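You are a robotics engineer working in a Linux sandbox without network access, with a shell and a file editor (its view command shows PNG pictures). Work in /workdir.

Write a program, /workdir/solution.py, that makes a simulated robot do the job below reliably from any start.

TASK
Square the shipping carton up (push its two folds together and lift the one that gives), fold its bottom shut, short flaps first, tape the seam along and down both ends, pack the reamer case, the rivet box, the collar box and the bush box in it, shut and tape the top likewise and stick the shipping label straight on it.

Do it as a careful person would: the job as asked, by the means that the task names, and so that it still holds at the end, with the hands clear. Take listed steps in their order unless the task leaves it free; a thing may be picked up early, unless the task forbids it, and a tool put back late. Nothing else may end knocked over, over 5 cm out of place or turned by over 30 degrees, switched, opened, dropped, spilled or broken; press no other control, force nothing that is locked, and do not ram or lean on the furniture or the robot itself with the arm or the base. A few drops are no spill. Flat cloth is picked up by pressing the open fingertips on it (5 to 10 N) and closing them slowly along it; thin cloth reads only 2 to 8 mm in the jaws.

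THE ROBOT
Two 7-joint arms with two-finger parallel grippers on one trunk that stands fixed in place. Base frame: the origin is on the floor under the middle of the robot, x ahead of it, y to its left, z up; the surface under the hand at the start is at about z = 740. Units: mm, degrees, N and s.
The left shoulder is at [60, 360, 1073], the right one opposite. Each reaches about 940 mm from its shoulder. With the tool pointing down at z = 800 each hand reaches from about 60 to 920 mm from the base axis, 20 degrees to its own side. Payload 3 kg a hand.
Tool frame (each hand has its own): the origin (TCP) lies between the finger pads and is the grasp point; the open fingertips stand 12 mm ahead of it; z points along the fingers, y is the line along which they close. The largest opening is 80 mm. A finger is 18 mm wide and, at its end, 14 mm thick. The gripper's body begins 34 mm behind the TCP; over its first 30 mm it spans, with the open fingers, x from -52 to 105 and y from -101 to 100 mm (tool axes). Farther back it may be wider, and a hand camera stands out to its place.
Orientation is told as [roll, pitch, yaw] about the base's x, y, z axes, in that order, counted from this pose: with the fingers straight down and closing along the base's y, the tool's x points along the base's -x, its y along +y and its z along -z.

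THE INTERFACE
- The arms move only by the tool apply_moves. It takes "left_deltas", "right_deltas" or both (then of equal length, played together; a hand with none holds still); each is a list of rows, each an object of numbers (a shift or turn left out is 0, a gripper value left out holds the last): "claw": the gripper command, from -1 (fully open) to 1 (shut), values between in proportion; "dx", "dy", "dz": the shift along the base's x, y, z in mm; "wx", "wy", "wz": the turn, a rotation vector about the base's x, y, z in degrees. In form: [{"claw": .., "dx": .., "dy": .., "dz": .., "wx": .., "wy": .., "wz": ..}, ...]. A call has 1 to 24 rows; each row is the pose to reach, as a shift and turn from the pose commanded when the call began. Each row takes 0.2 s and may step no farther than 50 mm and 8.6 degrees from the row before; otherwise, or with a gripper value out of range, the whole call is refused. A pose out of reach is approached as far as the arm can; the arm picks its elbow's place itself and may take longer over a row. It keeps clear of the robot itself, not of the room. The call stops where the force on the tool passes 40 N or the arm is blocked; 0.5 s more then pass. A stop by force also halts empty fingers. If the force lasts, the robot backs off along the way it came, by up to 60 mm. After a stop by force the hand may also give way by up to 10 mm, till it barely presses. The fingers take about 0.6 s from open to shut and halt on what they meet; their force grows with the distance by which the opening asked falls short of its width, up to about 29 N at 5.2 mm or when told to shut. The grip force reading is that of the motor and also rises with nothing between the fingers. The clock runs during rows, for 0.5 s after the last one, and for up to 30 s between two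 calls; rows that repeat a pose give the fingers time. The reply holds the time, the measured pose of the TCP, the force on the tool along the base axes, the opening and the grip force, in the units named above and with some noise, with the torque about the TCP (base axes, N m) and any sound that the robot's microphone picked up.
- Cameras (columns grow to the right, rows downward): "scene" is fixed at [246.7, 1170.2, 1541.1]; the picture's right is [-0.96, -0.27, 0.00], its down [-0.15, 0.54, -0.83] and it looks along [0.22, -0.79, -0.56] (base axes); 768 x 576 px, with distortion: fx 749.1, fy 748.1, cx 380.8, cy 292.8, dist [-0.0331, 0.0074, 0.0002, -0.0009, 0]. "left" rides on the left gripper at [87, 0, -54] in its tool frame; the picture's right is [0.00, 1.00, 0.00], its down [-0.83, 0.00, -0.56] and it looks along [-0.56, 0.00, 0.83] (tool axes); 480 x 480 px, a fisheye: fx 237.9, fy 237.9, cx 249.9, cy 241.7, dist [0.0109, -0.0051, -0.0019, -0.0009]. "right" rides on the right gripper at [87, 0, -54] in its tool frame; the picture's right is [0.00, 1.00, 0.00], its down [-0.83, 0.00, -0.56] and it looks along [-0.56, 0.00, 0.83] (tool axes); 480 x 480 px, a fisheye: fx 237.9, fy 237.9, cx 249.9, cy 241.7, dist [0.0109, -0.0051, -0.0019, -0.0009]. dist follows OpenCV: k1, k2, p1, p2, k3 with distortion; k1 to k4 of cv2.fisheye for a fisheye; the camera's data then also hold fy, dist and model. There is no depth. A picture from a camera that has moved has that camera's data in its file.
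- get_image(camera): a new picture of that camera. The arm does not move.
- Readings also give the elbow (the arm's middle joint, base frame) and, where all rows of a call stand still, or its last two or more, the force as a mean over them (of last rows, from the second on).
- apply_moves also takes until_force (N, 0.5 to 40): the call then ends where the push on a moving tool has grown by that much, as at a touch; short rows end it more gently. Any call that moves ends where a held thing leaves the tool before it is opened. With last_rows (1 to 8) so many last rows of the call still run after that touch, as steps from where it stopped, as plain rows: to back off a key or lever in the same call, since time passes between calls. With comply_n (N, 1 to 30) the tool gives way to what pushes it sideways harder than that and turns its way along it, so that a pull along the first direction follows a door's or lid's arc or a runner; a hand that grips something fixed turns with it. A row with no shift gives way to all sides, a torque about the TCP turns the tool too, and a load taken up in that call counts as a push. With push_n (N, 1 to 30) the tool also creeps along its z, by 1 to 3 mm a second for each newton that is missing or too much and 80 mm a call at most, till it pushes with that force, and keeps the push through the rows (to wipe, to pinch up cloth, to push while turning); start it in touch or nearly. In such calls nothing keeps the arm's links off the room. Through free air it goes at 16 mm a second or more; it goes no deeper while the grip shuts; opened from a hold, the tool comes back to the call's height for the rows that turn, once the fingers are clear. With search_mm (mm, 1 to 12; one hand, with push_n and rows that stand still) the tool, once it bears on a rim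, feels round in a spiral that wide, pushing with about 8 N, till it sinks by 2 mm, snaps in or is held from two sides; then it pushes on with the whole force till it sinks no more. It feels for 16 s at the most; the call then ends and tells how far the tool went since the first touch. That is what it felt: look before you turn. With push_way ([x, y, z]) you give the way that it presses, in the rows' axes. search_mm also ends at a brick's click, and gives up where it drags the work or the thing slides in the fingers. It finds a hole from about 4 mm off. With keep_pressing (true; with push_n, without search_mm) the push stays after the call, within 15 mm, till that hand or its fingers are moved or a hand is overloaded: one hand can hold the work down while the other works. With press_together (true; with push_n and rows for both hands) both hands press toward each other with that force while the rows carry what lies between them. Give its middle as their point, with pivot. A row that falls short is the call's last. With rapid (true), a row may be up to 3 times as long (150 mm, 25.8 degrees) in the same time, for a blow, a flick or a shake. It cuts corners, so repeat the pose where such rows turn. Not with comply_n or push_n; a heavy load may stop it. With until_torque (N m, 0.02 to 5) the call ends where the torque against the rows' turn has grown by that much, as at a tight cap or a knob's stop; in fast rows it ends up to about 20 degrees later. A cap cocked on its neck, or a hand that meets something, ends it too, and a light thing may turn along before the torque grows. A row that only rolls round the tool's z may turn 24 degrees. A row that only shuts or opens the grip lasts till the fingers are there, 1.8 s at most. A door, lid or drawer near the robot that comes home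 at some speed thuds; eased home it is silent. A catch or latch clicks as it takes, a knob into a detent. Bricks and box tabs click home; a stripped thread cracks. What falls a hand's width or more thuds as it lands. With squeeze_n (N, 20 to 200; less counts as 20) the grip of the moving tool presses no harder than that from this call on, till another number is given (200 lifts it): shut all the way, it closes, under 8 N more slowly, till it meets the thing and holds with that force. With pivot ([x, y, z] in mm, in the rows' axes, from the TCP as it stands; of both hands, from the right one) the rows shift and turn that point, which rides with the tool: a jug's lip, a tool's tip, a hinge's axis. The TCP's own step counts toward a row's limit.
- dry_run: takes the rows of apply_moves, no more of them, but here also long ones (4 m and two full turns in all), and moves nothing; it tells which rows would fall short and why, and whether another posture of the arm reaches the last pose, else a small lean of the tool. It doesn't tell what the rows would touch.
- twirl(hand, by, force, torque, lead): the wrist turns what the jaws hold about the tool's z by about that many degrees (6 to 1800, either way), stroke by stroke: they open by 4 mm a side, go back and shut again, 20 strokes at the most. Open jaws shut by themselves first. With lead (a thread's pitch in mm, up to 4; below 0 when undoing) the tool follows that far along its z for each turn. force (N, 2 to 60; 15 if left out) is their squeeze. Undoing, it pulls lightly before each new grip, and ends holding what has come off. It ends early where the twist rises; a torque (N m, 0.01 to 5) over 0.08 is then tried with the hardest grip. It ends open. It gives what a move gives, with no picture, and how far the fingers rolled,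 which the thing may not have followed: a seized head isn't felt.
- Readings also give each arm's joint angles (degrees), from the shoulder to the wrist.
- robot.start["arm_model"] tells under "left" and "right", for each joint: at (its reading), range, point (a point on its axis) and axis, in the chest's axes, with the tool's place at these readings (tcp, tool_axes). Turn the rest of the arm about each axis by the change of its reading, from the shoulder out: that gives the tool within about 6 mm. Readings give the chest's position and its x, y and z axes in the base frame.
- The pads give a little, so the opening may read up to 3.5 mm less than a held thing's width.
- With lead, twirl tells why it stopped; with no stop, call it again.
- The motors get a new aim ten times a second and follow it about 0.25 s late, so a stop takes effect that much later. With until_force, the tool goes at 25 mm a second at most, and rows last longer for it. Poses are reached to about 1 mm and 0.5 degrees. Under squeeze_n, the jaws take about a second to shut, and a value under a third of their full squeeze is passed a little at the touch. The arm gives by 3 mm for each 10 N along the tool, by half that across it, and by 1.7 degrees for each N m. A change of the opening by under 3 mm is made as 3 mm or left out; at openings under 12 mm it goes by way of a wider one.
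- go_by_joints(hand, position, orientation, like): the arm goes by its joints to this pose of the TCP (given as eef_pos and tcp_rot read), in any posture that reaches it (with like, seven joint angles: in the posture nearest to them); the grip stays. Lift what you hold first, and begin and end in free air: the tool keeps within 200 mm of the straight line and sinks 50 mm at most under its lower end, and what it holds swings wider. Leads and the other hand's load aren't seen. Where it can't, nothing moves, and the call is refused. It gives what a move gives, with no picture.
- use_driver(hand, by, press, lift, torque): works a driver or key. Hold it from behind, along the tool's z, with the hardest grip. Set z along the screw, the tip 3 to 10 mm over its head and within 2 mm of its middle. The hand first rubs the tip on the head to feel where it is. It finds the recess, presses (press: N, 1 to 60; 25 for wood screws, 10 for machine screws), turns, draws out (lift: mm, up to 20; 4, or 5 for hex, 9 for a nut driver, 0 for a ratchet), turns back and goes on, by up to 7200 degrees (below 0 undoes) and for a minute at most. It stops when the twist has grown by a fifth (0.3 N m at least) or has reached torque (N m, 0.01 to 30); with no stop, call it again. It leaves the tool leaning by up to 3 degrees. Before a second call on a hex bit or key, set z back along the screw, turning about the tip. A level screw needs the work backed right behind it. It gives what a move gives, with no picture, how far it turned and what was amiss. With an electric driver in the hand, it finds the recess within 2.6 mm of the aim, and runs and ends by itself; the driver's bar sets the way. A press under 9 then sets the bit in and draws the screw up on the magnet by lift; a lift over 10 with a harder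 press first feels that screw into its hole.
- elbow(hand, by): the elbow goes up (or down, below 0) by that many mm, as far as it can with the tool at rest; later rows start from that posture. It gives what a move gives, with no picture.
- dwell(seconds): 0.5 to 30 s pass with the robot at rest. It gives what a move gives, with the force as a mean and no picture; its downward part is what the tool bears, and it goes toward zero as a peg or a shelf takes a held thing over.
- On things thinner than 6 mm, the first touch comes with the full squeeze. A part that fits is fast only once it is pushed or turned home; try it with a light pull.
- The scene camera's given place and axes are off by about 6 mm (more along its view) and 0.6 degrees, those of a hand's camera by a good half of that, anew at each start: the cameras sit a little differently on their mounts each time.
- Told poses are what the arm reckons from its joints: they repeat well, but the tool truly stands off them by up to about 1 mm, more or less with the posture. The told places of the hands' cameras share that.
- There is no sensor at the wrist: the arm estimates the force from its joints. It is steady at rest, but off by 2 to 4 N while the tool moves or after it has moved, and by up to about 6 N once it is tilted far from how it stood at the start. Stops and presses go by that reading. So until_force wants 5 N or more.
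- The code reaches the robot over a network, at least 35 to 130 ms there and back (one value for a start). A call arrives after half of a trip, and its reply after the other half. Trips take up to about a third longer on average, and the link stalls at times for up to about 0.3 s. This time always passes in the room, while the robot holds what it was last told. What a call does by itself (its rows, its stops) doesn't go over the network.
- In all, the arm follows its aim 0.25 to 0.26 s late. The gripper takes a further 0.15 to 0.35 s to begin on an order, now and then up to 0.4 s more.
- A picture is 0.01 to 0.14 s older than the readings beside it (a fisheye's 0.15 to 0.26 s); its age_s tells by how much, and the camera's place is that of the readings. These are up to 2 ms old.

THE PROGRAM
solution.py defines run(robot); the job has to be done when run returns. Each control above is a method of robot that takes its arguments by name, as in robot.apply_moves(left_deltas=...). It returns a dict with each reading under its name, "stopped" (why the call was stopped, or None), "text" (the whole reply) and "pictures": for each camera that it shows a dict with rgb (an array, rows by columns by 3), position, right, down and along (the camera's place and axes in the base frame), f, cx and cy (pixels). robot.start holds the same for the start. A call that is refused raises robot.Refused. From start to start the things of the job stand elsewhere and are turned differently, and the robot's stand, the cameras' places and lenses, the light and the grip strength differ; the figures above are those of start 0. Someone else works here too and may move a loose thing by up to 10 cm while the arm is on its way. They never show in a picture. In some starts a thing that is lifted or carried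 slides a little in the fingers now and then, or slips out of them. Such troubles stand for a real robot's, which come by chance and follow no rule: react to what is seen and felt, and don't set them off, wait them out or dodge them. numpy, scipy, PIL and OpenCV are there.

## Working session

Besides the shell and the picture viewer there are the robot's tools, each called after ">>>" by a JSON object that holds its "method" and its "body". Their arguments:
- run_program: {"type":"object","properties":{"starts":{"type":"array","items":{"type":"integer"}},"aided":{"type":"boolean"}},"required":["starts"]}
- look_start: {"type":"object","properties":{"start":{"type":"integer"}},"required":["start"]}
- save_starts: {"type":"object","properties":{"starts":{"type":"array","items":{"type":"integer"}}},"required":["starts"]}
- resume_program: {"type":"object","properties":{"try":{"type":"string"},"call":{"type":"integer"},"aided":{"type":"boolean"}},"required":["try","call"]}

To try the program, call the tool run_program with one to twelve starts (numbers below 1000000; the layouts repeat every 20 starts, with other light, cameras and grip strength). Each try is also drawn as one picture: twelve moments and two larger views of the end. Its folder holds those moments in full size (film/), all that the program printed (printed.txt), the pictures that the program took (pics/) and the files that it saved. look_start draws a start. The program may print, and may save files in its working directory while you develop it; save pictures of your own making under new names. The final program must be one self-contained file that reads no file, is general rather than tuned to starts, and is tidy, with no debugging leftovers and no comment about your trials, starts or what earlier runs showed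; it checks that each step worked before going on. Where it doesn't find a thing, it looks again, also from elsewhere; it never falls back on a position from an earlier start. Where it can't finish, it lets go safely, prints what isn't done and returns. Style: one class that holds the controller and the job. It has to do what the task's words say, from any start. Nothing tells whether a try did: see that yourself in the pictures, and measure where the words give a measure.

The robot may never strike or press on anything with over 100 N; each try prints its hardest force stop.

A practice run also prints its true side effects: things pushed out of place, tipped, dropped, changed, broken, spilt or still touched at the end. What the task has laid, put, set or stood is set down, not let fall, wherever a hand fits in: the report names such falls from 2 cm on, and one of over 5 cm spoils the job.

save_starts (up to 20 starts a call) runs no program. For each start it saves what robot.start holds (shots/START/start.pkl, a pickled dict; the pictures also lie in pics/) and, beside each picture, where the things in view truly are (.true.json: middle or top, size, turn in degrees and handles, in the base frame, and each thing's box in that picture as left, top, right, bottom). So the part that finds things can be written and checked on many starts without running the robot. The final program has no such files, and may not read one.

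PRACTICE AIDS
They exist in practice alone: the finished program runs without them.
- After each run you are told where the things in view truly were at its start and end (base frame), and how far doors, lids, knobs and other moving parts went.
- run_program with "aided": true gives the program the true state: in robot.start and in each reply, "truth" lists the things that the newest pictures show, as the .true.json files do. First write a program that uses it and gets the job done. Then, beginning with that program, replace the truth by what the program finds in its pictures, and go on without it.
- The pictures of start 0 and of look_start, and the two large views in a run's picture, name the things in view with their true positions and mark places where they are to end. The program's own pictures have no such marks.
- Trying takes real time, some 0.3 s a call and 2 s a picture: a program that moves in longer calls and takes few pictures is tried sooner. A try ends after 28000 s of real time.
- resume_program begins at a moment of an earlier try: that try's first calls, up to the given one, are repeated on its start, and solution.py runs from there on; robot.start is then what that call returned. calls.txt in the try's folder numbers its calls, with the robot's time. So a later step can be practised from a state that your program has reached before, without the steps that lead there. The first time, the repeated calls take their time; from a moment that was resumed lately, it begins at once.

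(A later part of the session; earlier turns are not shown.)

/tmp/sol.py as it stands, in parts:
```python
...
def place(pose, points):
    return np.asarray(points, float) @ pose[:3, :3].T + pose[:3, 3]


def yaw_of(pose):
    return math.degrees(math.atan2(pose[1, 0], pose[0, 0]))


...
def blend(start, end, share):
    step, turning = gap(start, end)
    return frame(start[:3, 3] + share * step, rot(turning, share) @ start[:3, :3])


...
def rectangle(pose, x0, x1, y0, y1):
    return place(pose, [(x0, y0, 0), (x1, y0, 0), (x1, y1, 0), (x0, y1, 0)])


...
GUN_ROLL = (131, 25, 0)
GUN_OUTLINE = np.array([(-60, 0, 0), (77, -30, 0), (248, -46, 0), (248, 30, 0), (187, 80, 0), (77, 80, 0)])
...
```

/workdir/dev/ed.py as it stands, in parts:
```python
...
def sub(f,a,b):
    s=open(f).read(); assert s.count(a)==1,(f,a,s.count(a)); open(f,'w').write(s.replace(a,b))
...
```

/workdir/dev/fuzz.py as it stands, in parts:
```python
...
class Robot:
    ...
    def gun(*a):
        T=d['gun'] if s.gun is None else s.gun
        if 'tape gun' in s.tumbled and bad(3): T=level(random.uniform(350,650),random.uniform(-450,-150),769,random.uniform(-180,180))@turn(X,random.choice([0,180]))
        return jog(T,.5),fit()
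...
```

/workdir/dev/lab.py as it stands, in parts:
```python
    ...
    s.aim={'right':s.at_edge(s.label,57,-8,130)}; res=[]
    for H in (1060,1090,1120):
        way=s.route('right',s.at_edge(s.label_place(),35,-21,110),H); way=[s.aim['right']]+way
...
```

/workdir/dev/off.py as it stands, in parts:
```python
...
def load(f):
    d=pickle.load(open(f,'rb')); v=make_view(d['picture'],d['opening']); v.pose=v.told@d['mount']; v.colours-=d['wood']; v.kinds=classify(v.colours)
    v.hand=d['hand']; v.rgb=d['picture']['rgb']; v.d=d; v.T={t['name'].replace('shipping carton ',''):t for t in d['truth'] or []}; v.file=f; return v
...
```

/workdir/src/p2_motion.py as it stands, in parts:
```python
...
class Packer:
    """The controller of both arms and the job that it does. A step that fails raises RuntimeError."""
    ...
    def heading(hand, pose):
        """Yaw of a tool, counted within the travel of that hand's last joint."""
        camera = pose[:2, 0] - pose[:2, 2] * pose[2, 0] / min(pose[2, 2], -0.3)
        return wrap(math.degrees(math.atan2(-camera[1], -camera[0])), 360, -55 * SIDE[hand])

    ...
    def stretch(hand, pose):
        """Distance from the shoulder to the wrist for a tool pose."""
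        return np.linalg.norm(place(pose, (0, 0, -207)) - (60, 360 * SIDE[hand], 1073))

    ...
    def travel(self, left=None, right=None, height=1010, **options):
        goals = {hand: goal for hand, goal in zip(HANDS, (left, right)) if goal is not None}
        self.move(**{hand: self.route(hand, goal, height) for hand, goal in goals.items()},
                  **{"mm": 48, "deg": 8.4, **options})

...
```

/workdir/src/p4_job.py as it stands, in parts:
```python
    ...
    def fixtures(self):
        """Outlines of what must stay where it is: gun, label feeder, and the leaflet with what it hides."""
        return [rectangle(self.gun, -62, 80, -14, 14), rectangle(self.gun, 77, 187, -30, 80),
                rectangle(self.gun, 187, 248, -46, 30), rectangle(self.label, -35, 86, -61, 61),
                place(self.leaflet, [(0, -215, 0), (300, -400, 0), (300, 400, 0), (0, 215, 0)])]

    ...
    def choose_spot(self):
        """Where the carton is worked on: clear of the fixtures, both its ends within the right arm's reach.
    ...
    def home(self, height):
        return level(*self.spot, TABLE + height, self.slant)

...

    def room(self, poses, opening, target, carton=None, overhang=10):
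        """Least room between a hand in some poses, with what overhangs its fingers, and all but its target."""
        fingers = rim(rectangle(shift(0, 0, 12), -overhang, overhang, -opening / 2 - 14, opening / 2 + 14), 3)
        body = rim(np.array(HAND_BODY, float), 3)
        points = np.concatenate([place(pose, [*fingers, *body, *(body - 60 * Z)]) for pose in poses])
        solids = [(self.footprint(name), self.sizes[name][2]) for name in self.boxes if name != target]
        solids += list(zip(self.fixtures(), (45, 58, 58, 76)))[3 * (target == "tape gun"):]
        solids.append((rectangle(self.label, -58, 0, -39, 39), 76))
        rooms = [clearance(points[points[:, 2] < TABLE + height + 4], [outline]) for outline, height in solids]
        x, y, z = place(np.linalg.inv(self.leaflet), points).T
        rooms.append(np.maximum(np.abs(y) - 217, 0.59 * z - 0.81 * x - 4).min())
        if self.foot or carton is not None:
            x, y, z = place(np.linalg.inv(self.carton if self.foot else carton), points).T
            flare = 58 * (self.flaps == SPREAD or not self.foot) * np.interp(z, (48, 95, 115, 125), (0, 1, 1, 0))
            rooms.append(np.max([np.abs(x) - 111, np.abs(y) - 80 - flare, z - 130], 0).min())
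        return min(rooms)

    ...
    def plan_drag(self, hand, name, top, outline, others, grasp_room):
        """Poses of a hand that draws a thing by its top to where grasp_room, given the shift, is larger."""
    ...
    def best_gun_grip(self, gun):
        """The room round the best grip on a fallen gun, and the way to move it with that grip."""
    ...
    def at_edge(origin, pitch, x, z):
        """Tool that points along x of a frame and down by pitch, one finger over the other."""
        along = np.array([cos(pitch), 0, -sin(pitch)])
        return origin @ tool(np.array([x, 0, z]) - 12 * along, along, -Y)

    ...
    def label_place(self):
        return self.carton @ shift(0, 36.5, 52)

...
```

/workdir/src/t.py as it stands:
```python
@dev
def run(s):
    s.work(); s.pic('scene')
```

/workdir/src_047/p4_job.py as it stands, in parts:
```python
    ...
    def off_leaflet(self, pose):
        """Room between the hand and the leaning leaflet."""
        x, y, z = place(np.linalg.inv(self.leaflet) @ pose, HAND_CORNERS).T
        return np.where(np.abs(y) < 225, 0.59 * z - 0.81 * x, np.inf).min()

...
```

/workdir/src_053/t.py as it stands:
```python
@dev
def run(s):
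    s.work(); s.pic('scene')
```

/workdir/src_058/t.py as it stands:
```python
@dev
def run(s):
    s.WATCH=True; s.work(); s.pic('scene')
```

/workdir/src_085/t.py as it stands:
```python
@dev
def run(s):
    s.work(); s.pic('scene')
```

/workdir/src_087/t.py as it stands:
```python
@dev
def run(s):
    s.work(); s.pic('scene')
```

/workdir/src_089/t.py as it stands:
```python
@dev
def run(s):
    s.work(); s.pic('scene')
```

```bash
cd /workdir; for d in runs/089_* runs/096_*; do echo -n "$d: "; grep " lay_label " $d/log.txt | grep -o "R \[.*" | grep -o "Q\[[^]]*\]" | sed -n '1p;3p' | tr -s ' ' | tr '\n' ' '; echo; done; diff <(sed -n '/def lay_label/,/def press_label/p' src_089/p4_job.py) <(sed -n '/def lay_label/,/def press_label/p' src/p4_job.py)
```

```text
runs/089_start200: Q[ 3 49 68 110 -113 72 24] Q[ 4 59 65 106 -108 67 19] 
runs/089_start210: Q[ -5 34 62 119 -107 62 30] Q[ -4 47 58 115 -104 58 26] 
runs/089_start211: Q[ -19 36 72 127 -110 65 31] Q[ -15 48 65 123 -107 61 27] 
runs/089_start212: Q[ -20 38 72 126 -112 65 30] Q[ -16 50 65 122 -108 61 25] 
runs/089_start213: Q[ -6 31 66 125 -104 65 34] Q[ -3 44 60 121 -102 60 31] 
runs/089_start214: Q[ -3 29 67 127 -101 66 36] Q[ -1 42 61 123 -100 61 33] 
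runs/089_start215: Q[ 12 19 42 125 -96 51 36] Q[ 12 31 40 121 -93 45 32] 
runs/089_start216: Q[ -10 25 60 126 -106 54 34] Q[ -8 39 55 122 -103 51 28] 
runs/089_start217: Q[ -1 31 66 125 -100 68 36] Q[ 1 44 61 122 -99 64 33] 
runs/089_start219: Q[ -4 28 63 125 -102 62 35] Q[ -3 42 59 122 -100 58 31] 
runs/096_start220: Q[ 2 48 68 112 -113 72 25] Q[ 3 59 65 107 -108 67 20] 
runs/096_start221: Q[ 7 40 62 114 -107 66 28] Q[ 8 51 59 110 -103 61 24] 
runs/096_start222: 
runs/096_start223: Q[ 7 23 50 123 -98 54 35] Q[ 6 36 47 119 -96 50 31] 
runs/096_start224: Q[ -6 32 63 122 -105 62 32] Q[ -4 44 58 118 -102 58 28] 
runs/096_start225: Q[ -18 34 70 126 -109 63 31] Q[ -14 45 64 122 -106 59 27] 
runs/096_start226: Q[ -16 31 68 127 -108 60 32] Q[ -12 44 61 123 -105 56 28] 
runs/096_start230: Q[ -4 36 63 118 -106 64 30] Q[ -3 48 58 114 -103 59 26] 
runs/096_start237: Q[ -73 -48 132 98 143 -33 -165] Q[ -91 -48 151 94 148 -32 -173] 
runs/096_start238: Q[ -21 64 86 128 -123 90 23] Q[ -20 72 79 124 -120 84 21] 
3,4c3,4
<         aim = self.label_place()
<         for again in (True, True, True, False):
---
>         aim, corner = self.label_place(), self.carton @ leaning(Y, 50, (93, 64, 52))
>         for height, again in ((1090, True), (0, True), (0, True), (0, False)):
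6c6
<             self.travel(right=way[0], height=0, hold=2)
---
>             self.travel(right=way[0], height=height, hold=2)
12a13
>             self.pin(corner)
13a15
>             self.move(left=[shift(0, 0, 14) @ corner, shift(0, 90, 70) @ corner])
15,18c17
<         self.travel(left=self.on_label(38, 14) @ shift(0, 0, -90), opening=20)
<         self.move(left=self.on_label(38, 14), mm=15)
<         self.move(left=self.on_label(38, -8), mm=3, until_force=7)
<         self.move(left=shift(0, 0, -4) @ self.aim["left"], hold=2)
---
>         self.pin(self.on_label(38, 0))
19a19
>         self.labelled = True
```

```bash
cd /workdir/dev; sed -i 's/for H in (1060,1090,1120)/for H in (0,1000,1030)/' lab.py; python3 lab.py
```

```text
(0, [788, -208, 15, 525, 146, 8]) [([104, 182], [533, 620]), ([105, 182], [537, 625]), ([105, 182], [542, 631])]
(1, [756, -204, 7, 490, 161, 9]) [([-7, 52], [518, 589]), ([10, 57], [522, 595]), ([18, 57], [527, 601])]
(2, [726, -369, -7, 560, 10, 0]) [([93, 171], [466, 543]), ([114, 183], [470, 549]), ([128, 183], [475, 556])]
(3, [626, -333, 0, 525, 46, 0]) [([93, 179], [415, 516]), ([93, 179], [422, 518]), ([93, 179], [429, 522])]
(4, [697, -332, -5, 540, 48, 0]) [([51, 132], [462, 525]), ([69, 132], [467, 527]), ([69, 132], [473, 530])]
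(5, [819, -413, 1, 560, 0, 0]) [([83, 151], [475, 636]), ([101, 163], [479, 642]), ([115, 163], [483, 647])]
(6, [676, -385, 0, 560, 0, 0]) [([92, 181], [435, 497]), ([92, 181], [440, 499]), ([92, 181], [446, 506])]
(7, [727, -436, 0, 560, 0, 0]) [([92, 180], [445, 548]), ([92, 180], [450, 554]), ([92, 180], [455, 560])]
(8, [678, -276, -11, 515, 109, 5]) [([62, 146], [474, 549]), ([78, 146], [479, 551]), ([78, 146], [485, 554])]
(9, [799, -361, 21, 560, 0, 0]) [([73, 136], [471, 624]), ([90, 142], [475, 630]), ([101, 142], [480, 635])]
(10, [730, -305, -15, 555, 41, 0]) [([101, 199], [495, 557]), ([101, 199], [499, 563]), ([101, 199], [504, 569])]
(11, [804, -380, 10, 560, 0, 0]) [([97, 165], [473, 622]), ([112, 165], [477, 628]), ([112, 165], [482, 634])]
(12, [740, -415, 22, 560, 0, 0]) [([95, 174], [445, 574]), ([102, 174], [449, 580]), ([102, 174], [455, 586])]
(13, [686, -337, -25, 505, 52, 0]) [([42, 113], [460, 520]), ([58, 114], [465, 527]), ([73, 114], [470, 533])]
(14, [650, -353, -31, 475, 69, 0]) [([61, 137], [438, 513]), ([81, 137], [444, 515]), ([92, 137], [450, 518])]
(15, [629, -336, 0, 525, 41, 0]) [([93, 179], [415, 512]), ([95, 179], [422, 514]), ([95, 179], [429, 517])]
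(16, [728, -385, 0, 560, 0, 0]) [([92, 181], [456, 544]), ([92, 181], [460, 551]), ([92, 181], [466, 557])]
(17, [674, -453, 10, 475, 69, 0]) [([49, 121], [391, 513]), ([69, 139], [397, 515]), ([81, 150], [403, 519])]
(18, [648, -398, 31, 530, 32, 0]) [([87, 174], [401, 506]), ([92, 174], [407, 508]), ([92, 174], [414, 512])]
(19, [699, -369, -8, 520, 41, 0]) [([56, 124], [446, 516]), ([73, 136], [451, 523]), ([84, 136], [456, 530])]
```

```bash
cd /workdir/dev; cat > _e.py <<'E'
from ed import *
sub(P,"""        x, y, z = place(np.linalg.inv(self.leaflet), points).T
        rooms.append(np.maximum(np.abs(y) - 217, 0.59 * z - 0.81 * x - 4).min())
""","""        rooms.append(self.off_leaflet(points))
""")
sub(P,"""    def room(self, poses,""","""    def off_leaflet(self, points):
        x, y, z = place(np.linalg.inv(self.leaflet), points).T
        return np.maximum(np.abs(y) - 217, 0.59 * z - 0.81 * x - 4).min()

    def room(self, poses,""")
sub(P,"""        for height, again in ((1090, True), (0, True), (0, True), (0, False)):
""","""        for again in (True, True, True, False):
""")
sub(P,"""            self.travel(right=way[0], height=height, hold=2)
""","""            free_end = [place(blend(self.aim["right"], way[0], share), (0, 0, 100)) for share in np.linspace(0, 1, 20)]
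            self.travel(right=way[0], height=1090 * (self.off_leaflet(free_end) < 45), hold=2)
""")
E
python3 _e.py; cd ../src; ./mk t.py; cd ../dev; cat > lab2.py <<'E'
from off import *
D=pickle.load(open('/workdir/dev/scenes.pkl','rb')); out=[]
for k in range(20):
    d=D[k]; s=Packer.__new__(Packer); s.__dict__.update(d); s.choose_spot(); s.carton=s.home(53)
    a=s.at_edge(s.label,57,-8,130); g=s.at_edge(s.label_place(),35,-21,110)
    print(k, round(s.off_leaflet([place(blend(a,g,t),(0,0,100)) for t in np.linspace(0,1,20)])), round(s.off_leaflet([place(g,(0,0,100))])), s.leaflet[:2,3].round(), round(yaw_of(s.leaflet)))
E
python3 lab2.py
```

```text
0 108 323 [855. 136.] 0
1 3 217 [678. 116.] -7
2 104 197 [739.  57.] 4
3 99 183 [687.  17.] 0
4 65 189 [707.  -8.] -1
5 101 272 [832.   7.] -2
6 102 196 [738. -38.] 0
7 105 236 [788. -87.] 0
8 73 190 [687.  49.] 2
9 85 244 [798.  37.] -2
10 116 198 [753.  10.] 12
11 108 290 [854.  -5.] -1
12 97 244 [797. -79.] 0
13 57 202 [685.   8.] -4
14 76 185 [638.  64.] -1
15 99 185 [689.  16.] 0
16 107 239 [791. -38.] 0
17 53 195 [646. -40.] -2
18 92 186 [699. -71.] 1
19 68 208 [709.  39.] -8
```

```bash
cd /workdir; grep -nE "STEP|MISHAP|SEEN red|DROOP|FEEL|release_gun|drag|shift_gun" runs/096_start222/log.txt | tail -60 | cut -c1-260; ls runs/096_start222/state_* | tail -8; cat dev/st.py
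```

```text
1:STEP survey #0
12:STEP square #9
82:STEP stand_up #77
94:STEP swing_round #89
105:STEP spread #100
113:STEP fold #108
130:STEP tape #125
135:    SEEN red tape gun [ 420.5 -488.1  769. ] 14.9 fit ([0.63, 0.7], True) err [-4.5 -1.1] 0.9 tilt 0
140:    DROOP 0.5 true 0.1
144:    FEEL 4.3
149:    DROOP 0.6 true 0.8
156:    FEEL 1.8
175:#170 t=376.5 release_gun R [ 462 -477  770] [ 0  0 15] F[ 0  0 -3] M[-0.2, -0.13, -0.18] o22g21 Q[-12  20  -3 150   6  10 -35] stopped in row 5 (right hand): the force on the tool changed by as much as was asked; the commanded pose now lies on the row's li
176:#171 t=378.2 release_gun R [ 462 -477  770] [ 0  0 15] F[0 0 0] M[-0.12, -0.15, -0.21] o56 Q[-12  20  -3 150   6   9 -35] 
177:#172 t=379.7 release_gun R [ 463 -477  919] [ 0  0 15] F[ 2  0 -1] M[-0.17, 0.33, -0.22] o56 Q[-10  -7  -7 152  -1  34 -30] 
181:STEP stow_gun #175
183:    SEEN red tape gun [ 416.2 -489.6  769. ] 15.3 fit ([0.71], True) err [-3.8 -1.6] 0.3 tilt 0
184:STEP lay_down #177
197:STEP set_upright #189
210:STEP spread #202
219:STEP ('bush box',) #211
229:MISHAP the fingers did not close on the bush box 
260:STEP ('collar box',) #253
279:STEP ('reamer case',) #271
295:STEP ('rivet box',) #286
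312:STEP fold #304
330:STEP tape #322
335:    SEEN red tape gun [ 416.3 -490.8  769. ] 15.3 fit ([0.69], True) err [-3.7 -2.8] 0.3 tilt 0
340:    DROOP 0.6 true 0.6
344:    FEEL 4.4
349:    DROOP 0.5 true 0.7
356:    FEEL 0.6
374:MISHAP stopped in row 1 (right hand): the held thing left the tool 
390:STEP stow_gun #383
396:    SEEN red tape gun [ 738.2 -232.5  768.2] -131.7 fit ('SEARCH', [0.19, 1.26], [-0.01, -0.01, -1.0]) err [-8.8  1.5] 1.3 tilt 176
399:    SEEN red tape gun [ 743.3 -238.2  761. ] -133.1 fit ([0.69], True) err [-3.7 -4.2] -0.1 tilt 176
403:#402 t=840.0 shift_gun R [ 581 -411 1121] [ 0 30 47] F[ 1  2 -5] M[-0.28, -0.06, 0.07] o22g21 Q[  2   7   0 102 -20  93 -42] 
407:MISHAP stopped in row 5 (right hand): the held thing left the tool 
427:    SEEN red tape gun [ 347.  -366.4  779.8] 83.8 fit ('SEARCH', [0.31, 0.97], [0.47, 0.56, -0.68]) err [112.  -11.4] 96.8 tilt 0
428:    SEEN red tape gun [ 347.  -366.4  779.8] 83.8 fit ([], False) err [112.  -11.4] 96.8 tilt 0
429:#434 t=893.7 drag_gun R [ 390 -336 1040] [  0 -32 100] F[0 2 1] M[-0.24, 0.02, -0.15] o20 Q[  16  -34  -26  156   18   66 -114] 
430:#435 t=895.2 drag R [ 381 -287  979] [  0 -32 100] F[1 1 0] M[-0.29, 0.21, -0.21] o20 Q[  22  -30  -24  163   25   53 -115] 
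431:#436 t=898.4 drag R [ 380 -287  927] [  0 -32 100] F[0 1 1] M[-0.2, 0.06, -0.12] o20 Q[  26  -21  -28  164   32   45 -124] 
432:MISHAP the fingers missed the tape gun 
448:    SEEN red tape gun [ 232.7 -355.9  769. ] -12.5 fit ([0.7, 0.73], True) err [-2.3 -0.9] 0.5 tilt 0
449:MISHAP there is no room to get at the tape gun 
464:    SEEN red tape gun [ 232.7 -356.2  769. ] -12.3 fit ([0.73], True) err [-2.3 -1.2] 0.7 tilt 0
465:MISHAP there is no room to get at the tape gun 
480:    SEEN red tape gun [ 232.8 -356.4  769. ] -12.4 fit ([0.73], True) err [-2.2 -1.4] 0.6 tilt 0
481:MISHAP there is no room to get at the tape gun 
496:    SEEN red tape gun [ 232.6 -356.1  769. ] -12.4 fit ([0.73], True) err [-2.4 -1.1] 0.6 tilt 0
497:MISHAP there is no room to get at the tape gun 
runs/096_start222/state_0365.pkl
runs/096_start222/state_0383.pkl
runs/096_start222/state_0405.pkl
runs/096_start222/state_0436.pkl
runs/096_start222/state_0455.pkl
runs/096_start222/state_0472.pkl
runs/096_start222/state_0489.pkl
runs/096_start222/state_0506.pkl
# usage: st.py RUN N 'body'  -> src/r.py
import sys,glob,pickle,base64
f=[f for f in sorted(glob.glob(f'/workdir/runs/{sys.argv[1]}/state_*.pkl')) if int(f[-8:-4])<=int(sys.argv[2])][-1]; print(f)
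open('/workdir/src/r.py','w').write(f"STATE={base64.b64encode(open(f,'rb').read())!r}\n@dev\ndef run(s):\n    s.restore(); s.n={sys.argv[2]}\n    {sys.argv[3]}\n")
import os; os.system('/workdir/src/mk r.py')
```

```bash
cd /workdir/dev; python3 st.py 096_start222 455 "s.find_carton(s.flaps); s.attempt(s.stow_gun,3); s.find_carton(s.flaps); s.pic('scene'); s.work(10); s.pic('scene')"
```

```text
/workdir/runs/096_start222/state_0455.pkl
```

>>> {"method": "resume_program", "body": {"try": "096_start222", "call": 455, "aided": true}}

```text
start 222: the program ran to its end; ended at 1096 s after 87 calls; force stops 0; side effects: none; picture: runs/098_start222/film.png
truly, at the start (base frame, mm): shipping carton middle [438.0, -53.0, 742.0], turned -66.0 degrees; reamer case middle [593.0, 319.0, 752.0], turned -127.0 degrees; shipping carton inside top [397.0, -71.0, 818.0], turned -66.0 degrees; rivet box middle [438.0, 159.0, 758.0], turned 101.0 degrees; collar box middle [526.0, 186.0, 758.0], turned -107.0 degrees; bush box middle [456.0, 360.0, 757.0], turned -80.0 degrees; shipping label middle [730.0, -368.0, 815.0], turned -97.0 degrees; shipping carton back top flap middle [580.0, -153.0, 751.0], turned to 0.0 degrees (shut 90.0, open 0.0); shipping carton back wall middle [499.0, -190.0, 751.0], turned to 178.0 degrees (shut 90.0, open 0.0); shipping carton back bottom flap middle [418.0, -226.0, 751.0], turned to 0.0 degrees (shut 90.0, open 0.0); shipping carton front top flap middle [519.0, -16.0, 742.0], turned to 0.0 degrees (shut 90.0, open 0.0); shipping carton left top flap middle [503.0, 9.0, 748.0], turned to 0.0 degrees (shut 90.0, open 0.0); shipping carton left wall middle [425.0, -25.0, 748.0], turned to 2.0 degrees (shut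 90.0, open 0.0); shipping carton front bottom flap middle [357.0, -89.0, 742.0], turned to 0.0 degrees (shut 90.0, open 0.0); shipping carton left bottom flap middle [348.0, -60.0, 748.0], turned to 0.0 degrees (shut 90.0, open 0.0); red tape gun middle [511.0, -447.0, 769.0], turned 14.0 degrees
truly, at the end (base frame, mm): shipping carton middle [559.0, 89.0, 792.0], turned 0.0 degrees; shipping label middle [557.0, 50.0, 845.0], turned -90.0 degrees; red tape gun middle [510.0, -447.0, 769.0], turned 15.0 degrees; shipping carton front top flap middle [559.0, 51.0, 843.0], turned to 90.2 degrees (shut 90.0, open 0.0); shipping carton back top flap middle [565.0, -26.0, 843.0], turned to 89.9 degrees (shut 90.0, open 0.0); shipping carton back wall middle [565.0, -64.0, 792.0], turned to 92.5 degrees (shut 90.0, open 0.0); label feeder middle [756.0, -371.0, 777.0], turned -97.0 degrees; shipping carton left top flap middle [493.0, 15.0, 839.0], turned to 89.9 degrees (shut 90.0, open 0.0); green tray middle [442.0, 603.0, 757.0], turned -90.0 degrees; shipping carton left wall middle [455.0, 13.0, 792.0], turned to 87.5 degrees (shut 90.0, open 0.0); shipping carton right top flap middle [631.0, 11.0, 839.0], turned to 89.9 degrees (shut 90.0, open 0.0); red tray middle [647.0, 600.0, 757.0], turned -90.0 degrees
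truly, parts that move: shipping carton back top flap turns from 90 (shut) to 0 (open) degrees: 0 at the start, -89.2 to 90.3 on the way, 89.9 at the end; shipping carton back wall turns from 90 (shut) to 0 (open) degrees: 178 at the start, 45 to 178 on the way, 92.5 at the end; shipping carton back bottom flap turns from 90 (shut) to 0 (open) degrees: 0 at the start, -90 to 90.1 on the way, 90 at the end; shipping carton front top flap turns from 90 (shut) to 0 (open) degrees: 0 at the start, -88.9 to 90.3 on the way, 90.2 at the end; shipping carton left top flap turns from 90 (shut) to 0 (open) degrees: 0 at the start, 0 to 101.6 on the way, 89.9 at the end; shipping carton left wall turns from 90 (shut) to 0 (open) degrees: 2 at the start, 2 to 135 on the way, 87.5 at the end; shipping carton front bottom flap turns from 90 (shut) to 0 (open) degrees: 0 at the start, -90.1 to 90.2 on the way, 90 at the end; shipping carton left bottom flap turns from 90 (shut) to 0 (open) degrees: 0 at the start, 0 to 100.7 on the way, 89.7 at the end
The carton is packed, taped and labelled.
```

```bash
cd /workdir; grep -nE "STEP|MISHAP|SEEN|DROOP|FEEL|release_gun|drag|shift_gun|LABEL" runs/098_start222/log.txt | cut -c1-230
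```

```text
4:STEP stow_gun #458
10:    SEEN red tape gun [ 839.6 -310.5  778.3] 146.7 fit ('SEARCH', [0.2, 1.02], [-0.51, -0.85, 0.11]) err [-6.4 -0.5] -1.3 tilt 90
11:    SEEN red tape gun [ 839.6 -310.5  778.3] 146.7 fit ([], False) err [-6.4 -0.5] -1.3 tilt 90
23:    SEEN red tape gun [ 483.  -458.3  769. ] 73.9 fit ([0.64, 0.6], True) err [-1.  -3.3] 0.9 tilt 0
27:#487 t=994.1 shift_gun R [ 498 -403  869] [ 0  1 74] F[ 1 -2 -5] M[-0.39, 0.09, 0.02] o22g21 Q[-25   5  19 149  -5  27 -76] 
31:#491 t=999.9 release_gun R [ 477 -474  770] [ 0  0 15] F[0 0 3] M[-0.38, 0.18, 0.02] o22g21 Q[-24  21   7 148 -13  12 -20] stopped in row 5 (right hand): the force on the tool changed by as much as was asked; the commanded pose
32:#492 t=1001.5 release_gun R [ 477 -474  770] [ 0  0 15] F[0 1 1] M[-0.31, -0.05, 0.02] o56 Q[-24  21   7 148 -13  12 -20] 
33:#493 t=1002.8 release_gun R [ 476 -473  919] [ 0  0 15] F[1 0 0] M[-0.34, 0.03, -0.11] o56 Q[-29  -5  14 150   2  35 -31] 
35:    SEEN red tape gun [ 421.8 -489.6  769. ] 15.5 fit ([0.71], True) err [-2.2 -1.6] 0.5 tilt 0
40:STEP stick_label #499
45:    SEEN shipping label [ 730.4 -369.7  815. ] -6.7 fit [0.44] err [ 0.4 -1.7] 0.3 tilt 0
58:    LABELEND [-4.8  3.2  0. ] -1.0 0.54
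68:STEP press_label #527
80:STEP stand_by #539
83:#542 PIC scene Bt=89.9 Bw=92.5 LABEL [557.0, 50.0, 845.0] yaw -90.0 tilt 0 z [845.0, 845.0] carton [559.0, 89.0, 792.0] yaw 0.0 tilt 90 ftf=90.2 ltf=89.9 lw=87.5 rtf=89.9
```

```bash
cd /workdir/src; ./mk t.py; cd ../dev; cat > g9.py <<'E'
from off import *
s=Packer.__new__(Packer); s.__dict__.update(pickle.load(open('/workdir/runs/096_start222/state_0455.pkl','rb')))
print(s.gun[:3,3],yaw_of(s.gun),s.near_edge,s.gun_home[:3,3])
for i in range(4):
    room,f=s.best_gun_grip(s.gun); print('grip room',room,f.args)
    if room>0: break
    top = place(s.gun, GUN_ROLL) + 32*Z
    others = [s.fixtures()[3], rectangle(s.leaflet, 10, 200, -215, 215), rectangle(s.carton, -80, 80, -50, 50)]
    step,poses=s.plan_drag("right","tape gun",top,place(s.gun,GUN_OUTLINE),others,lambda st:s.best_gun_grip(st@s.gun)[0])
    print(step[:3,3],[round(s.stretch('right',p)) for p in poses],[round(s.heading('right',p)) for p in poses]); s.gun=step@s.gun
E
python3 g9.py; timeout 500 python3 fuzz.py 5 | grep -v "^not run" | tail -20
```

```text
[ 232.66 -355.91  769.  ] -12.480000000000002 312.0 [ 420.54 -488.07  769.  ]
grip room -48.8012529573391 (58, -1, 0, 16)
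[ 68.94 -57.85   0.  ] [412, 431, 451, 471, 491] [140, 140, 140, 140, 140]
grip room 10 (58, -1, 0, 0)
373 ['The carton is packed, taped and labelled.']
done 5 of 5 []
```

>>> {"method": "run_program", "body": {"starts": [241,242,247,248,249,251,252,253,254,255,256,257], "aided": true}}

```text
start 241: the program ran to its end; ended at 852 s after 389 calls; force stops 0; side effects: none; picture: runs/099_start241/film.png
truly, at the start (base frame, mm): shipping carton middle [405.0, 57.0, 742.0], turned -107.0 degrees; reamer case middle [430.0, 303.0, 752.0], turned 146.0 degrees; shipping carton inside top [362.0, 70.0, 818.0], turned -107.0 degrees; rivet box middle [280.0, 281.0, 758.0], turned -52.0 degrees; collar box middle [592.0, 346.0, 758.0], turned 5.0 degrees; bush box middle [379.0, 450.0, 757.0], turned -23.0 degrees; shipping label middle [756.0, -206.0, 815.0], turned -83.0 degrees; leaflet middle [771.0, 102.0, 873.0], turned -97.0 degrees; shipping carton left top flap middle [495.0, 61.0, 748.0], turned to 0.0 degrees (shut 90.0, open 0.0); shipping carton front top flap middle [490.0, 31.0, 742.0], turned to 0.0 degrees (shut 90.0, open 0.0); shipping carton back top flap middle [446.0, -113.0, 751.0], turned to 0.0 degrees (shut 90.0, open 0.0); red tape gun middle [515.0, -232.0, 769.0], turned 7.0 degrees; shipping carton left wall middle [413.0, 85.0, 748.0], turned to 2.0 degrees (shut 90.0, open 0.0); label feeder middle [781.0, -202.0, 777.0], turned -83.0 degrees; shipping carton back wall middle [361.0, -87.0, 751.0], turned to 178.0 degrees (shut 90.0, open 0.0); shipping carton left bottom flap middle [332.0, 110.0, 748.0], turned to 0.0 degrees (shut 90.0, open 0.0)
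truly, at the end (base frame, mm): shipping carton middle [476.0, 234.0, 792.0], turned 8.0 degrees; shipping label middle [484.0, 196.0, 845.0], turned -82.0 degrees; red tape gun middle [511.0, -232.0, 769.0], turned 8.0 degrees; shipping carton front top flap middle [481.0, 196.0, 843.0], turned to 90.2 degrees (shut 90.0, open 0.0); shipping carton back top flap middle [498.0, 120.0, 843.0], turned to 89.9 degrees (shut 90.0, open 0.0); shipping carton back wall middle [503.0, 83.0, 792.0], turned to 92.5 degrees (shut 90.0, open 0.0); shipping carton right top flap middle [558.0, 166.0, 839.0], turned to 89.9 degrees (shut 90.0, open 0.0); shipping carton left top flap middle [421.0, 150.0, 839.0], turned to 89.9 degrees (shut 90.0, open 0.0); red tray middle [547.0, 750.0, 757.0], turned -90.0 degrees; label feeder middle [781.0, -202.0, 777.0], turned -83.0 degrees; shipping carton left wall middle [384.0, 144.0, 792.0], turned to 87.5 degrees (shut 90.0, open 0.0); shipping carton right wall middle [596.0, 173.0, 792.0], turned to 87.5 degrees (shut 90.0, open 0.0)
truly, parts that move: shipping carton left top flap turns from 90 (shut) to 0 (open) degrees: 0 at the start, -0.4 to 101.8 on the way, 89.9 at the end; shipping carton front top flap turns from 90 (shut) to 0 (open) degrees: 0 at the start, -89.3 to 90.3 on the way, 90.2 at the end; shipping carton back top flap turns from 90 (shut) to 0 (open) degrees: 0 at the start, -89.5 to 90.3 on the way, 89.9 at the end; shipping carton left wall turns from 90 (shut) to 0 (open) degrees: 2 at the start, 2 to 135 on the way, 87.5 at the end; shipping carton back wall turns from 90 (shut) to 0 (open) degrees: 178 at the start, 45 to 178 on the way, 92.5 at the end; shipping carton left bottom flap turns from 90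 (shut) to 0 (open) degrees: 0 at the start, 0 to 103.2 on the way, 89.7 at the end; shipping carton front bottom flap turns from 90 (shut) to 0 (open) degrees: 0 at the start, -90.5 to 90.3 on the way, 90 at the end; shipping carton back bottom flap turns from 90 (shut) to 0 (open) degrees: 0 at the start, -90 to 90.3 on the way, 90 at the end
The carton is packed, taped and labelled.

start 242: the program ran to its end; ended at 816 s after 383 calls; force stops 0; side effects: none; picture: runs/099_start242/film.png
truly, at the start (base frame, mm): shipping carton middle [438.0, -53.0, 742.0], turned -66.0 degrees; reamer case middle [593.0, 319.0, 752.0], turned -127.0 degrees; shipping carton inside top [397.0, -71.0, 818.0], turned -66.0 degrees; rivet box middle [438.0, 159.0, 758.0], turned 101.0 degrees; collar box middle [526.0, 186.0, 758.0], turned -107.0 degrees; bush box middle [456.0, 360.0, 757.0], turned -80.0 degrees; shipping label middle [730.0, -368.0, 815.0], turned -97.0 degrees; shipping carton back wall middle [499.0, -190.0, 751.0], turned to 178.0 degrees (shut 90.0, open 0.0); shipping carton back top flap middle [580.0, -153.0, 751.0], turned to 0.0 degrees (shut 90.0, open 0.0); shipping carton back bottom flap middle [418.0, -226.0, 751.0], turned to 0.0 degrees (shut 90.0, open 0.0); red tape gun middle [511.0, -447.0, 769.0], turned 14.0 degrees; label feeder middle [756.0, -371.0, 777.0], turned -97.0 degrees; shipping carton front top flap middle [519.0, -16.0, 742.0], turned to 0.0 degrees (shut 90.0, open 0.0); shipping carton left top flap middle [503.0, 9.0, 748.0], turned to 0.0 degrees (shut 90.0, open 0.0); shipping carton left wall middle [425.0, -25.0, 748.0], turned to 2.0 degrees (shut 90.0, open 0.0); shipping carton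 front bottom flap middle [357.0, -89.0, 742.0], turned to 0.0 degrees (shut 90.0, open 0.0)
truly, at the end (base frame, mm): shipping carton middle [555.0, 86.0, 792.0], turned -1.0 degrees; shipping label middle [557.0, 46.0, 845.0], turned -90.0 degrees; red tape gun middle [508.0, -449.0, 769.0], turned 15.0 degrees; shipping carton back top flap middle [560.0, -29.0, 843.0], turned to 89.8 degrees (shut 90.0, open 0.0); shipping carton front top flap middle [555.0, 48.0, 843.0], turned to 90.1 degrees (shut 90.0, open 0.0); shipping carton back wall middle [560.0, -68.0, 792.0], turned to 92.4 degrees (shut 90.0, open 0.0); label feeder middle [756.0, -371.0, 777.0], turned -97.0 degrees; green tray middle [442.0, 603.0, 757.0], turned -90.0 degrees; shipping carton left top flap middle [489.0, 11.0, 839.0], turned to 89.8 degrees (shut 90.0, open 0.0); shipping carton right top flap middle [626.0, 7.0, 839.0], turned to 89.8 degrees (shut 90.0, open 0.0); red tray middle [647.0, 600.0, 757.0], turned -90.0 degrees; shipping carton left wall middle [451.0, 10.0, 792.0], turned to 87.6 degrees (shut 90.0, open 0.0); shipping carton front bottom flap middle [555.0, 48.0, 742.0], turned to 90.0 degrees (shut 90.0, open 0.0)
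truly, parts that move: shipping carton back wall turns from 90 (shut) to 0 (open) degrees: 178 at the start, 45.3 to 178 on the way, 92.4 at the end; shipping carton back top flap turns from 90 (shut) to 0 (open) degrees: 0 at the start, -88.9 to 90.2 on the way, 89.8 at the end; shipping carton back bottom flap turns from 90 (shut) to 0 (open) degrees: 0 at the start, -89.6 to 90.1 on the way, 90 at the end; shipping carton front top flap turns from 90 (shut) to 0 (open) degrees: 0 at the start, -88.8 to 90.2 on the way, 90.1 at the end; shipping carton left top flap turns from 90 (shut) to 0 (open) degrees: 0 at the start, -0.3 to 100.6 on the way, 89.8 at the end; shipping carton left wall turns from 90 (shut) to 0 (open) degrees: 2 at the start, 2 to 134.7 on the way, 87.6 at the end; shipping carton front bottom flap turns from 90 (shut) to 0 (open) degrees: 0 at the start, -89.9 to 90.2 on the way, 90 at the end; shipping carton left bottom flap turns from 90 (shut) to 0 (open) degrees: 0 at the start, 0 to 100.8 on the way, 89.7 at the end
The carton is packed, taped and labelled.

start 247: the program ran to its end; ended at 822 s after 387 calls; force stops 0; side effects: none; picture: runs/099_start247/film.png
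truly, at the start (base frame, mm): shipping carton middle [502.0, -80.0, 742.0], turned -90.0 degrees; reamer case middle [702.0, -23.0, 752.0], turned 146.0 degrees; shipping carton inside top [457.0, -80.0, 818.0], turned -90.0 degrees; rivet box middle [405.0, 109.0, 758.0], turned -73.0 degrees; collar box middle [447.0, 309.0, 758.0], turned 67.0 degrees; bush box middle [603.0, 248.0, 757.0], turned -77.0 degrees; shipping label middle [727.0, -435.0, 815.0], turned -90.0 degrees; shipping carton back top flap middle [591.0, -230.0, 751.0], turned to 0.0 degrees (shut 90.0, open 0.0); shipping carton back wall middle [502.0, -230.0, 751.0], turned to 178.0 degrees (shut 90.0, open 0.0); shipping carton back bottom flap middle [413.0, -230.0, 751.0], turned to 0.0 degrees (shut 90.0, open 0.0); red tape gun middle [511.0, -525.0, 769.0], turned 0.0 degrees; shipping carton left top flap middle [587.0, -50.0, 748.0], turned to 0.0 degrees (shut 90.0, open 0.0); label feeder middle [753.0, -435.0, 777.0], turned -90.0 degrees; shipping carton front top flap middle [591.0, -80.0, 742.0], turned to 0.0 degrees (shut 90.0, open 0.0); shipping carton left wall middle [502.0, -50.0, 748.0], turned to 2.0 degrees (shut 90.0, open 0.0); shipping carton front bottom flap middle [413.0, -80.0, 742.0], turned to 0.0 degrees (shut 90.0, open 0.0)
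truly, at the end (base frame, mm): shipping carton middle [560.0, 78.0, 792.0], turned -2.0 degrees; shipping label middle [564.0, 39.0, 845.0], turned -92.0 degrees; red tape gun middle [510.0, -525.0, 769.0], turned 0.0 degrees; shipping carton front top flap middle [558.0, 40.0, 843.0], turned to 90.0 degrees (shut 90.0, open 0.0); green tray middle [442.0, 553.0, 757.0], turned -90.0 degrees; shipping carton back top flap middle [562.0, -37.0, 843.0], turned to 89.7 degrees (shut 90.0, open 0.0); shipping carton back wall middle [561.0, -75.0, 792.0], turned to 92.5 degrees (shut 90.0, open 0.0); shipping carton left top flap middle [492.0, 5.0, 839.0], turned to 89.7 degrees (shut 90.0, open 0.0); label feeder middle [752.0, -435.0, 777.0], turned -90.0 degrees; red tray middle [647.0, 550.0, 757.0], turned -90.0 degrees; shipping carton left wall middle [454.0, 4.0, 792.0], turned to 87.5 degrees (shut 90.0, open 0.0); shipping carton right top flap middle [629.0, -2.0, 839.0], turned to 89.7 degrees (shut 90.0, open 0.0)
truly, parts that move: shipping carton back top flap turns from 90 (shut) to 0 (open) degrees: 0 at the start, -88.3 to 90.1 on the way, 89.7 at the end; shipping carton back wall turns from 90 (shut) to 0 (open) degrees: 178 at the start, 45 to 178 on the way, 92.5 at the end; shipping carton back bottom flap turns from 90 (shut) to 0 (open) degrees: 0 at the start, -89.4 to 90.3 on the way, 90 at the end; shipping carton left top flap turns from 90 (shut) to 0 (open) degrees: 0 at the start, 0 to 100.4 on the way, 89.7 at the end; shipping carton front top flap turns from 90 (shut) to 0 (open) degrees: 0 at the start, -89.1 to 90.1 on the way, 90 at the end; shipping carton left wall turns from 90 (shut) to 0 (open) degrees: 2 at the start, 2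 to 135 on the way, 87.5 at the end; shipping carton front bottom flap turns from 90 (shut) to 0 (open) degrees: 0 at the start, -89.7 to 90.3 on the way, 90 at the end; shipping carton left bottom flap turns from 90 (shut) to 0 (open) degrees: 0 at the start, 0 to 101.2 on the way, 89.7 at the end
The carton is packed, taped and labelled.

start 248: the program ran to its end; ended at 970 s after 456 calls; force stops 0; side effects: none; picture: runs/099_start248/film.png
truly, at the start (base frame, mm): shipping carton middle [409.0, -21.0, 742.0], turned -1.0 degrees; reamer case middle [549.0, 213.0, 752.0], turned 46.0 degrees; shipping carton inside top [408.0, -66.0, 818.0], turned -1.0 degrees; rivet box middle [367.0, 171.0, 758.0], turned 75.0 degrees; collar box middle [485.0, 438.0, 758.0], turned -164.0 degrees; bush box middle [439.0, 277.0, 757.0], turned -52.0 degrees; shipping label middle [677.0, -275.0, 815.0], turned -101.0 degrees; shipping carton back bottom flap middle [556.0, -113.0, 751.0], turned to 0.0 degrees (shut 90.0, open 0.0); shipping carton front bottom flap middle [407.0, -110.0, 742.0], turned to 0.0 degrees (shut 90.0, open 0.0); shipping carton left bottom flap middle [377.0, -105.0, 748.0], turned to 0.0 degrees (shut 90.0, open 0.0); shipping carton back wall middle [558.0, -25.0, 751.0], turned to 178.0 degrees (shut 90.0, open 0.0); red tape gun middle [439.0, -386.0, 769.0], turned 12.0 degrees; shipping carton left wall middle [379.0, -20.0, 748.0], turned to 2.0 degrees (shut 90.0, open 0.0); label feeder middle [702.0, -280.0, 777.0], turned -101.0 degrees; shipping carton back top flap middle [561.0, 64.0, 751.0], turned to 0.0 degrees (shut 90.0, open 0.0); shipping carton right top flap middle [591.0, 60.0, 744.0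], turned to -0.0 degrees (shut 90.0, open 0.0)
truly, at the end (base frame, mm): shipping carton middle [511.0, 188.0, 792.0], turned 5.0 degrees; shipping label middle [512.0, 147.0, 845.0], turned -85.0 degrees; red tape gun middle [437.0, -387.0, 769.0], turned 13.0 degrees; label feeder middle [702.0, -280.0, 777.0], turned -101.0 degrees; shipping carton front top flap middle [514.0, 150.0, 843.0], turned to 90.2 degrees (shut 90.0, open 0.0); shipping carton back top flap middle [527.0, 73.0, 843.0], turned to 89.9 degrees (shut 90.0, open 0.0); shipping carton back wall middle [530.0, 35.0, 792.0], turned to 92.4 degrees (shut 90.0, open 0.0); shipping carton left top flap middle [452.0, 107.0, 839.0], turned to 89.9 degrees (shut 90.0, open 0.0); red tray middle [547.0, 700.0, 757.0], turned -90.0 degrees; shipping carton right top flap middle [589.0, 116.0, 839.0], turned to 89.9 degrees (shut 90.0, open 0.0); shipping carton left wall middle [414.0, 102.0, 792.0], turned to 87.6 degrees (shut 90.0, open 0.0); shipping carton front bottom flap middle [514.0, 150.0, 742.0], turned to 90.0 degrees (shut 90.0, open 0.0); shipping carton right wall middle [627.0, 121.0, 792.0], turned to 87.6 degrees (shut 90.0, open 0.0)
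truly, parts that move: shipping carton back bottom flap turns from 90 (shut) to 0 (open) degrees: 0 at the start, -90.1 to 90.3 on the way, 90 at the end; shipping carton front bottom flap turns from 90 (shut) to 0 (open) degrees: 0 at the start, -90.2 to 90.3 on the way, 90 at the end; shipping carton left bottom flap turns from 90 (shut) to 0 (open) degrees: 0 at the start, 0 to 102.7 on the way, 89.7 at the end; shipping carton back wall turns from 90 (shut) to 0 (open) degrees: 178 at the start, 45 to 178 on the way, 92.4 at the end; shipping carton left wall turns from 90 (shut) to 0 (open) degrees: 2 at the start, 2 to 135 on the way, 87.6 at the end; shipping carton back top flap turns from 90 (shut) to 0 (open) degrees: 0 at the start, -88.7 to 90.3 on the way, 89.9 at the end; shipping carton right top flap turns from 90 (shut) to 0 (open) degrees: -0 at the start, -1 to 98.2 on the way, 89.9 at the end; shipping carton front top flap turns from 90 (shut) to 0 (open) degrees: 0 at the start, -88.9 to 90.3 on the way, 90.2 at the end
Trouble: stopped in row 9 (left hand): the held thing left the tool
Trouble: stopped in row 3 (left hand): the held thing left the tool
The carton is packed, taped and labelled.

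start 249: the program ran to its end; ended at 901 s after 434 calls; force stops 0; side effects: none; picture: runs/099_start249/film.png
truly, at the start (base frame, mm): shipping carton middle [475.0, -37.0, 742.0], turned -83.0 degrees; reamer case middle [626.0, 129.0, 752.0], turned -179.0 degrees; shipping carton inside top [431.0, -42.0, 818.0], turned -83.0 degrees; rivet box middle [529.0, 349.0, 758.0], turned 178.0 degrees; collar box middle [534.0, 244.0, 758.0], turned -62.0 degrees; bush box middle [415.0, 234.0, 757.0], turned 104.0 degrees; shipping label middle [795.0, -364.0, 815.0], turned -70.0 degrees; shipping carton back top flap middle [581.0, -175.0, 751.0], turned to 0.0 degrees (shut 90.0, open 0.0); shipping carton back wall middle [493.0, -186.0, 751.0], turned to 178.0 degrees (shut 90.0, open 0.0); label feeder middle [819.0, -355.0, 777.0], turned -70.0 degrees; red tape gun middle [502.0, -456.0, 769.0], turned -20.0 degrees; shipping carton front top flap middle [563.0, -26.0, 742.0], turned to 0.0 degrees (shut 90.0, open 0.0); shipping carton back bottom flap middle [405.0, -196.0, 751.0], turned to 0.0 degrees (shut 90.0, open 0.0); shipping carton left top flap middle [556.0, 3.0, 748.0], turned to 0.0 degrees (shut 90.0, open 0.0); shipping carton left wall middle [472.0, -7.0, 748.0], turned to 2.0 degrees (shut 90.0, open 0.0); leaflet middle [886.0, 28.0, 873.0], turned -92.0 degrees
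truly, at the end (base frame, mm): shipping carton middle [555.0, 81.0, 792.0], turned 0.0 degrees; shipping label middle [558.0, 41.0, 845.0], turned -89.0 degrees; red tape gun middle [498.0, -452.0, 769.0], turned -19.0 degrees; shipping carton front top flap middle [555.0, 43.0, 843.0], turned to 90.0 degrees (shut 90.0, open 0.0); shipping carton back top flap middle [562.0, -34.0, 843.0], turned to 89.7 degrees (shut 90.0, open 0.0); shipping carton back wall middle [562.0, -72.0, 792.0], turned to 92.5 degrees (shut 90.0, open 0.0); shipping carton left top flap middle [490.0, 6.0, 839.0], turned to 89.7 degrees (shut 90.0, open 0.0); green tray middle [442.0, 603.0, 757.0], turned -90.0 degrees; shipping carton right top flap middle [627.0, 3.0, 839.0], turned to 89.7 degrees (shut 90.0, open 0.0); shipping carton left wall middle [452.0, 4.0, 792.0], turned to 87.5 degrees (shut 90.0, open 0.0); red tray middle [647.0, 600.0, 757.0], turned -90.0 degrees; label feeder middle [819.0, -355.0, 777.0], turned -70.0 degrees
truly, parts that move: shipping carton back top flap turns from 90 (shut) to 0 (open) degrees: 0 at the start, -88.3 to 90.1 on the way, 89.7 at the end; shipping carton back wall turns from 90 (shut) to 0 (open) degrees: 178 at the start, 45.2 to 178 on the way, 92.5 at the end; shipping carton front top flap turns from 90 (shut) to 0 (open) degrees: 0 at the start, -88.1 to 90.1 on the way, 90 at the end; shipping carton back bottom flap turns from 90 (shut) to 0 (open) degrees: 0 at the start, -90.3 to 90.2 on the way, 90 at the end; shipping carton left top flap turns from 90 (shut) to 0 (open) degrees: 0 at the start, -0.2 to 99.6 on the way, 89.7 at the end; shipping carton left wall turns from 90 (shut) to 0 (open) degrees: 2 at the start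, 2 to 134.8 on the way, 87.5 at the end; shipping carton front bottom flap turns from 90 (shut) to 0 (open) degrees: 0 at the start, -89.3 to 90.3 on the way, 90.1 at the end; shipping carton left bottom flap turns from 90 (shut) to 0 (open) degrees: 0 at the start, 0 to 101.6 on the way, 89.7 at the end
Trouble: the fingers did not close on the collar box
Trouble: the fingers did not close on the bush box
The carton is packed, taped and labelled.

start 251: the program ran to its end; ended at 809 s after 373 calls; force stops 0; side effects: none; picture: runs/099_start251/film.png
truly, at the start (base frame, mm): shipping carton middle [616.0, -34.0, 742.0], turned -63.0 degrees; reamer case middle [616.0, 282.0, 752.0], turned -1.0 degrees; shipping carton inside top [577.0, -54.0, 818.0], turned -63.0 degrees; rivet box middle [434.0, 351.0, 758.0], turned -25.0 degrees; collar box middle [737.0, 242.0, 758.0], turned 79.0 degrees; bush box middle [646.0, 155.0, 757.0], turned -19.0 degrees; shipping label middle [801.0, -379.0, 815.0], turned -80.0 degrees; shipping carton back bottom flap middle [606.0, -207.0, 751.0], turned to 0.0 degrees (shut 90.0, open 0.0); shipping carton right bottom flap middle [623.0, -232.0, 744.0], turned to -0.0 degrees (shut 90.0, open 0.0); shipping carton front bottom flap middle [537.0, -74.0, 742.0], turned to 0.0 degrees (shut 90.0, open 0.0); shipping carton left bottom flap middle [527.0, -46.0, 748.0], turned to 0.0 degrees (shut 90.0, open 0.0); shipping carton back wall middle [685.0, -167.0, 751.0], turned to 178.0 degrees (shut 90.0, open 0.0); shipping carton right wall middle [699.0, -194.0, 744.0], turned to 2.0 degrees (shut 90.0, open 0.0); shipping carton left wall middle [603.0, -7.0, 748.0], turned to 2.0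 degrees (shut 90.0, open 0.0); shipping carton back top flap middle [764.0, -126.0, 751.0], turned to -0.0 degrees (shut 90.0, open 0.0); red tape gun middle [554.0, -508.0, 769.0], turned -13.0 degrees
truly, at the end (base frame, mm): shipping carton middle [560.0, 76.0, 792.0], turned -2.0 degrees; shipping label middle [562.0, 37.0, 845.0], turned -92.0 degrees; red tape gun middle [551.0, -507.0, 769.0], turned -12.0 degrees; shipping carton front top flap middle [559.0, 38.0, 843.0], turned to 90.0 degrees (shut 90.0, open 0.0); shipping carton back top flap middle [563.0, -39.0, 843.0], turned to 89.7 degrees (shut 90.0, open 0.0); shipping carton back wall middle [562.0, -77.0, 792.0], turned to 92.5 degrees (shut 90.0, open 0.0); shipping carton left top flap middle [492.0, 3.0, 839.0], turned to 89.7 degrees (shut 90.0, open 0.0); green tray middle [492.0, 603.0, 757.0], turned -90.0 degrees; shipping carton right top flap middle [630.0, -4.0, 839.0], turned to 89.7 degrees (shut 90.0, open 0.0); shipping carton left wall middle [454.0, 2.0, 792.0], turned to 87.5 degrees (shut 90.0, open 0.0)
truly, parts that move: shipping carton back bottom flap turns from 90 (shut) to 0 (open) degrees: 0 at the start, -90.2 to 90.3 on the way, 90 at the end; shipping carton right bottom flap turns from 90 (shut) to 0 (open) degrees: -0 at the start, -0.1 to 102.9 on the way, 89.7 at the end; shipping carton front bottom flap turns from 90 (shut) to 0 (open) degrees: 0 at the start, -90.4 to 90.3 on the way, 90 at the end; shipping carton left bottom flap turns from 90 (shut) to 0 (open) degrees: 0 at the start, 0 to 100.7 on the way, 89.7 at the end; shipping carton back wall turns from 90 (shut) to 0 (open) degrees: 178 at the start, 45.7 to 178 on the way, 92.5 at the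 end; shipping carton right wall turns from 90 (shut) to 0 (open) degrees: 2 at the start, 2 to 134.3 on the way, 87.5 at the end; shipping carton left wall turns from 90 (shut) to 0 (open) degrees: 2 at the start, 2 to 134.3 on the way, 87.5 at the end; shipping carton back top flap turns from 90 (shut) to 0 (open) degrees: -0 at the start, -89.3 to 90.1 on the way, 89.7 at the end
The carton is packed, taped and labelled.

start 252: the program ran to its end; ended at 835 s after 398 calls; force stops 0; side effects: none; picture: runs/099_start252/film.png
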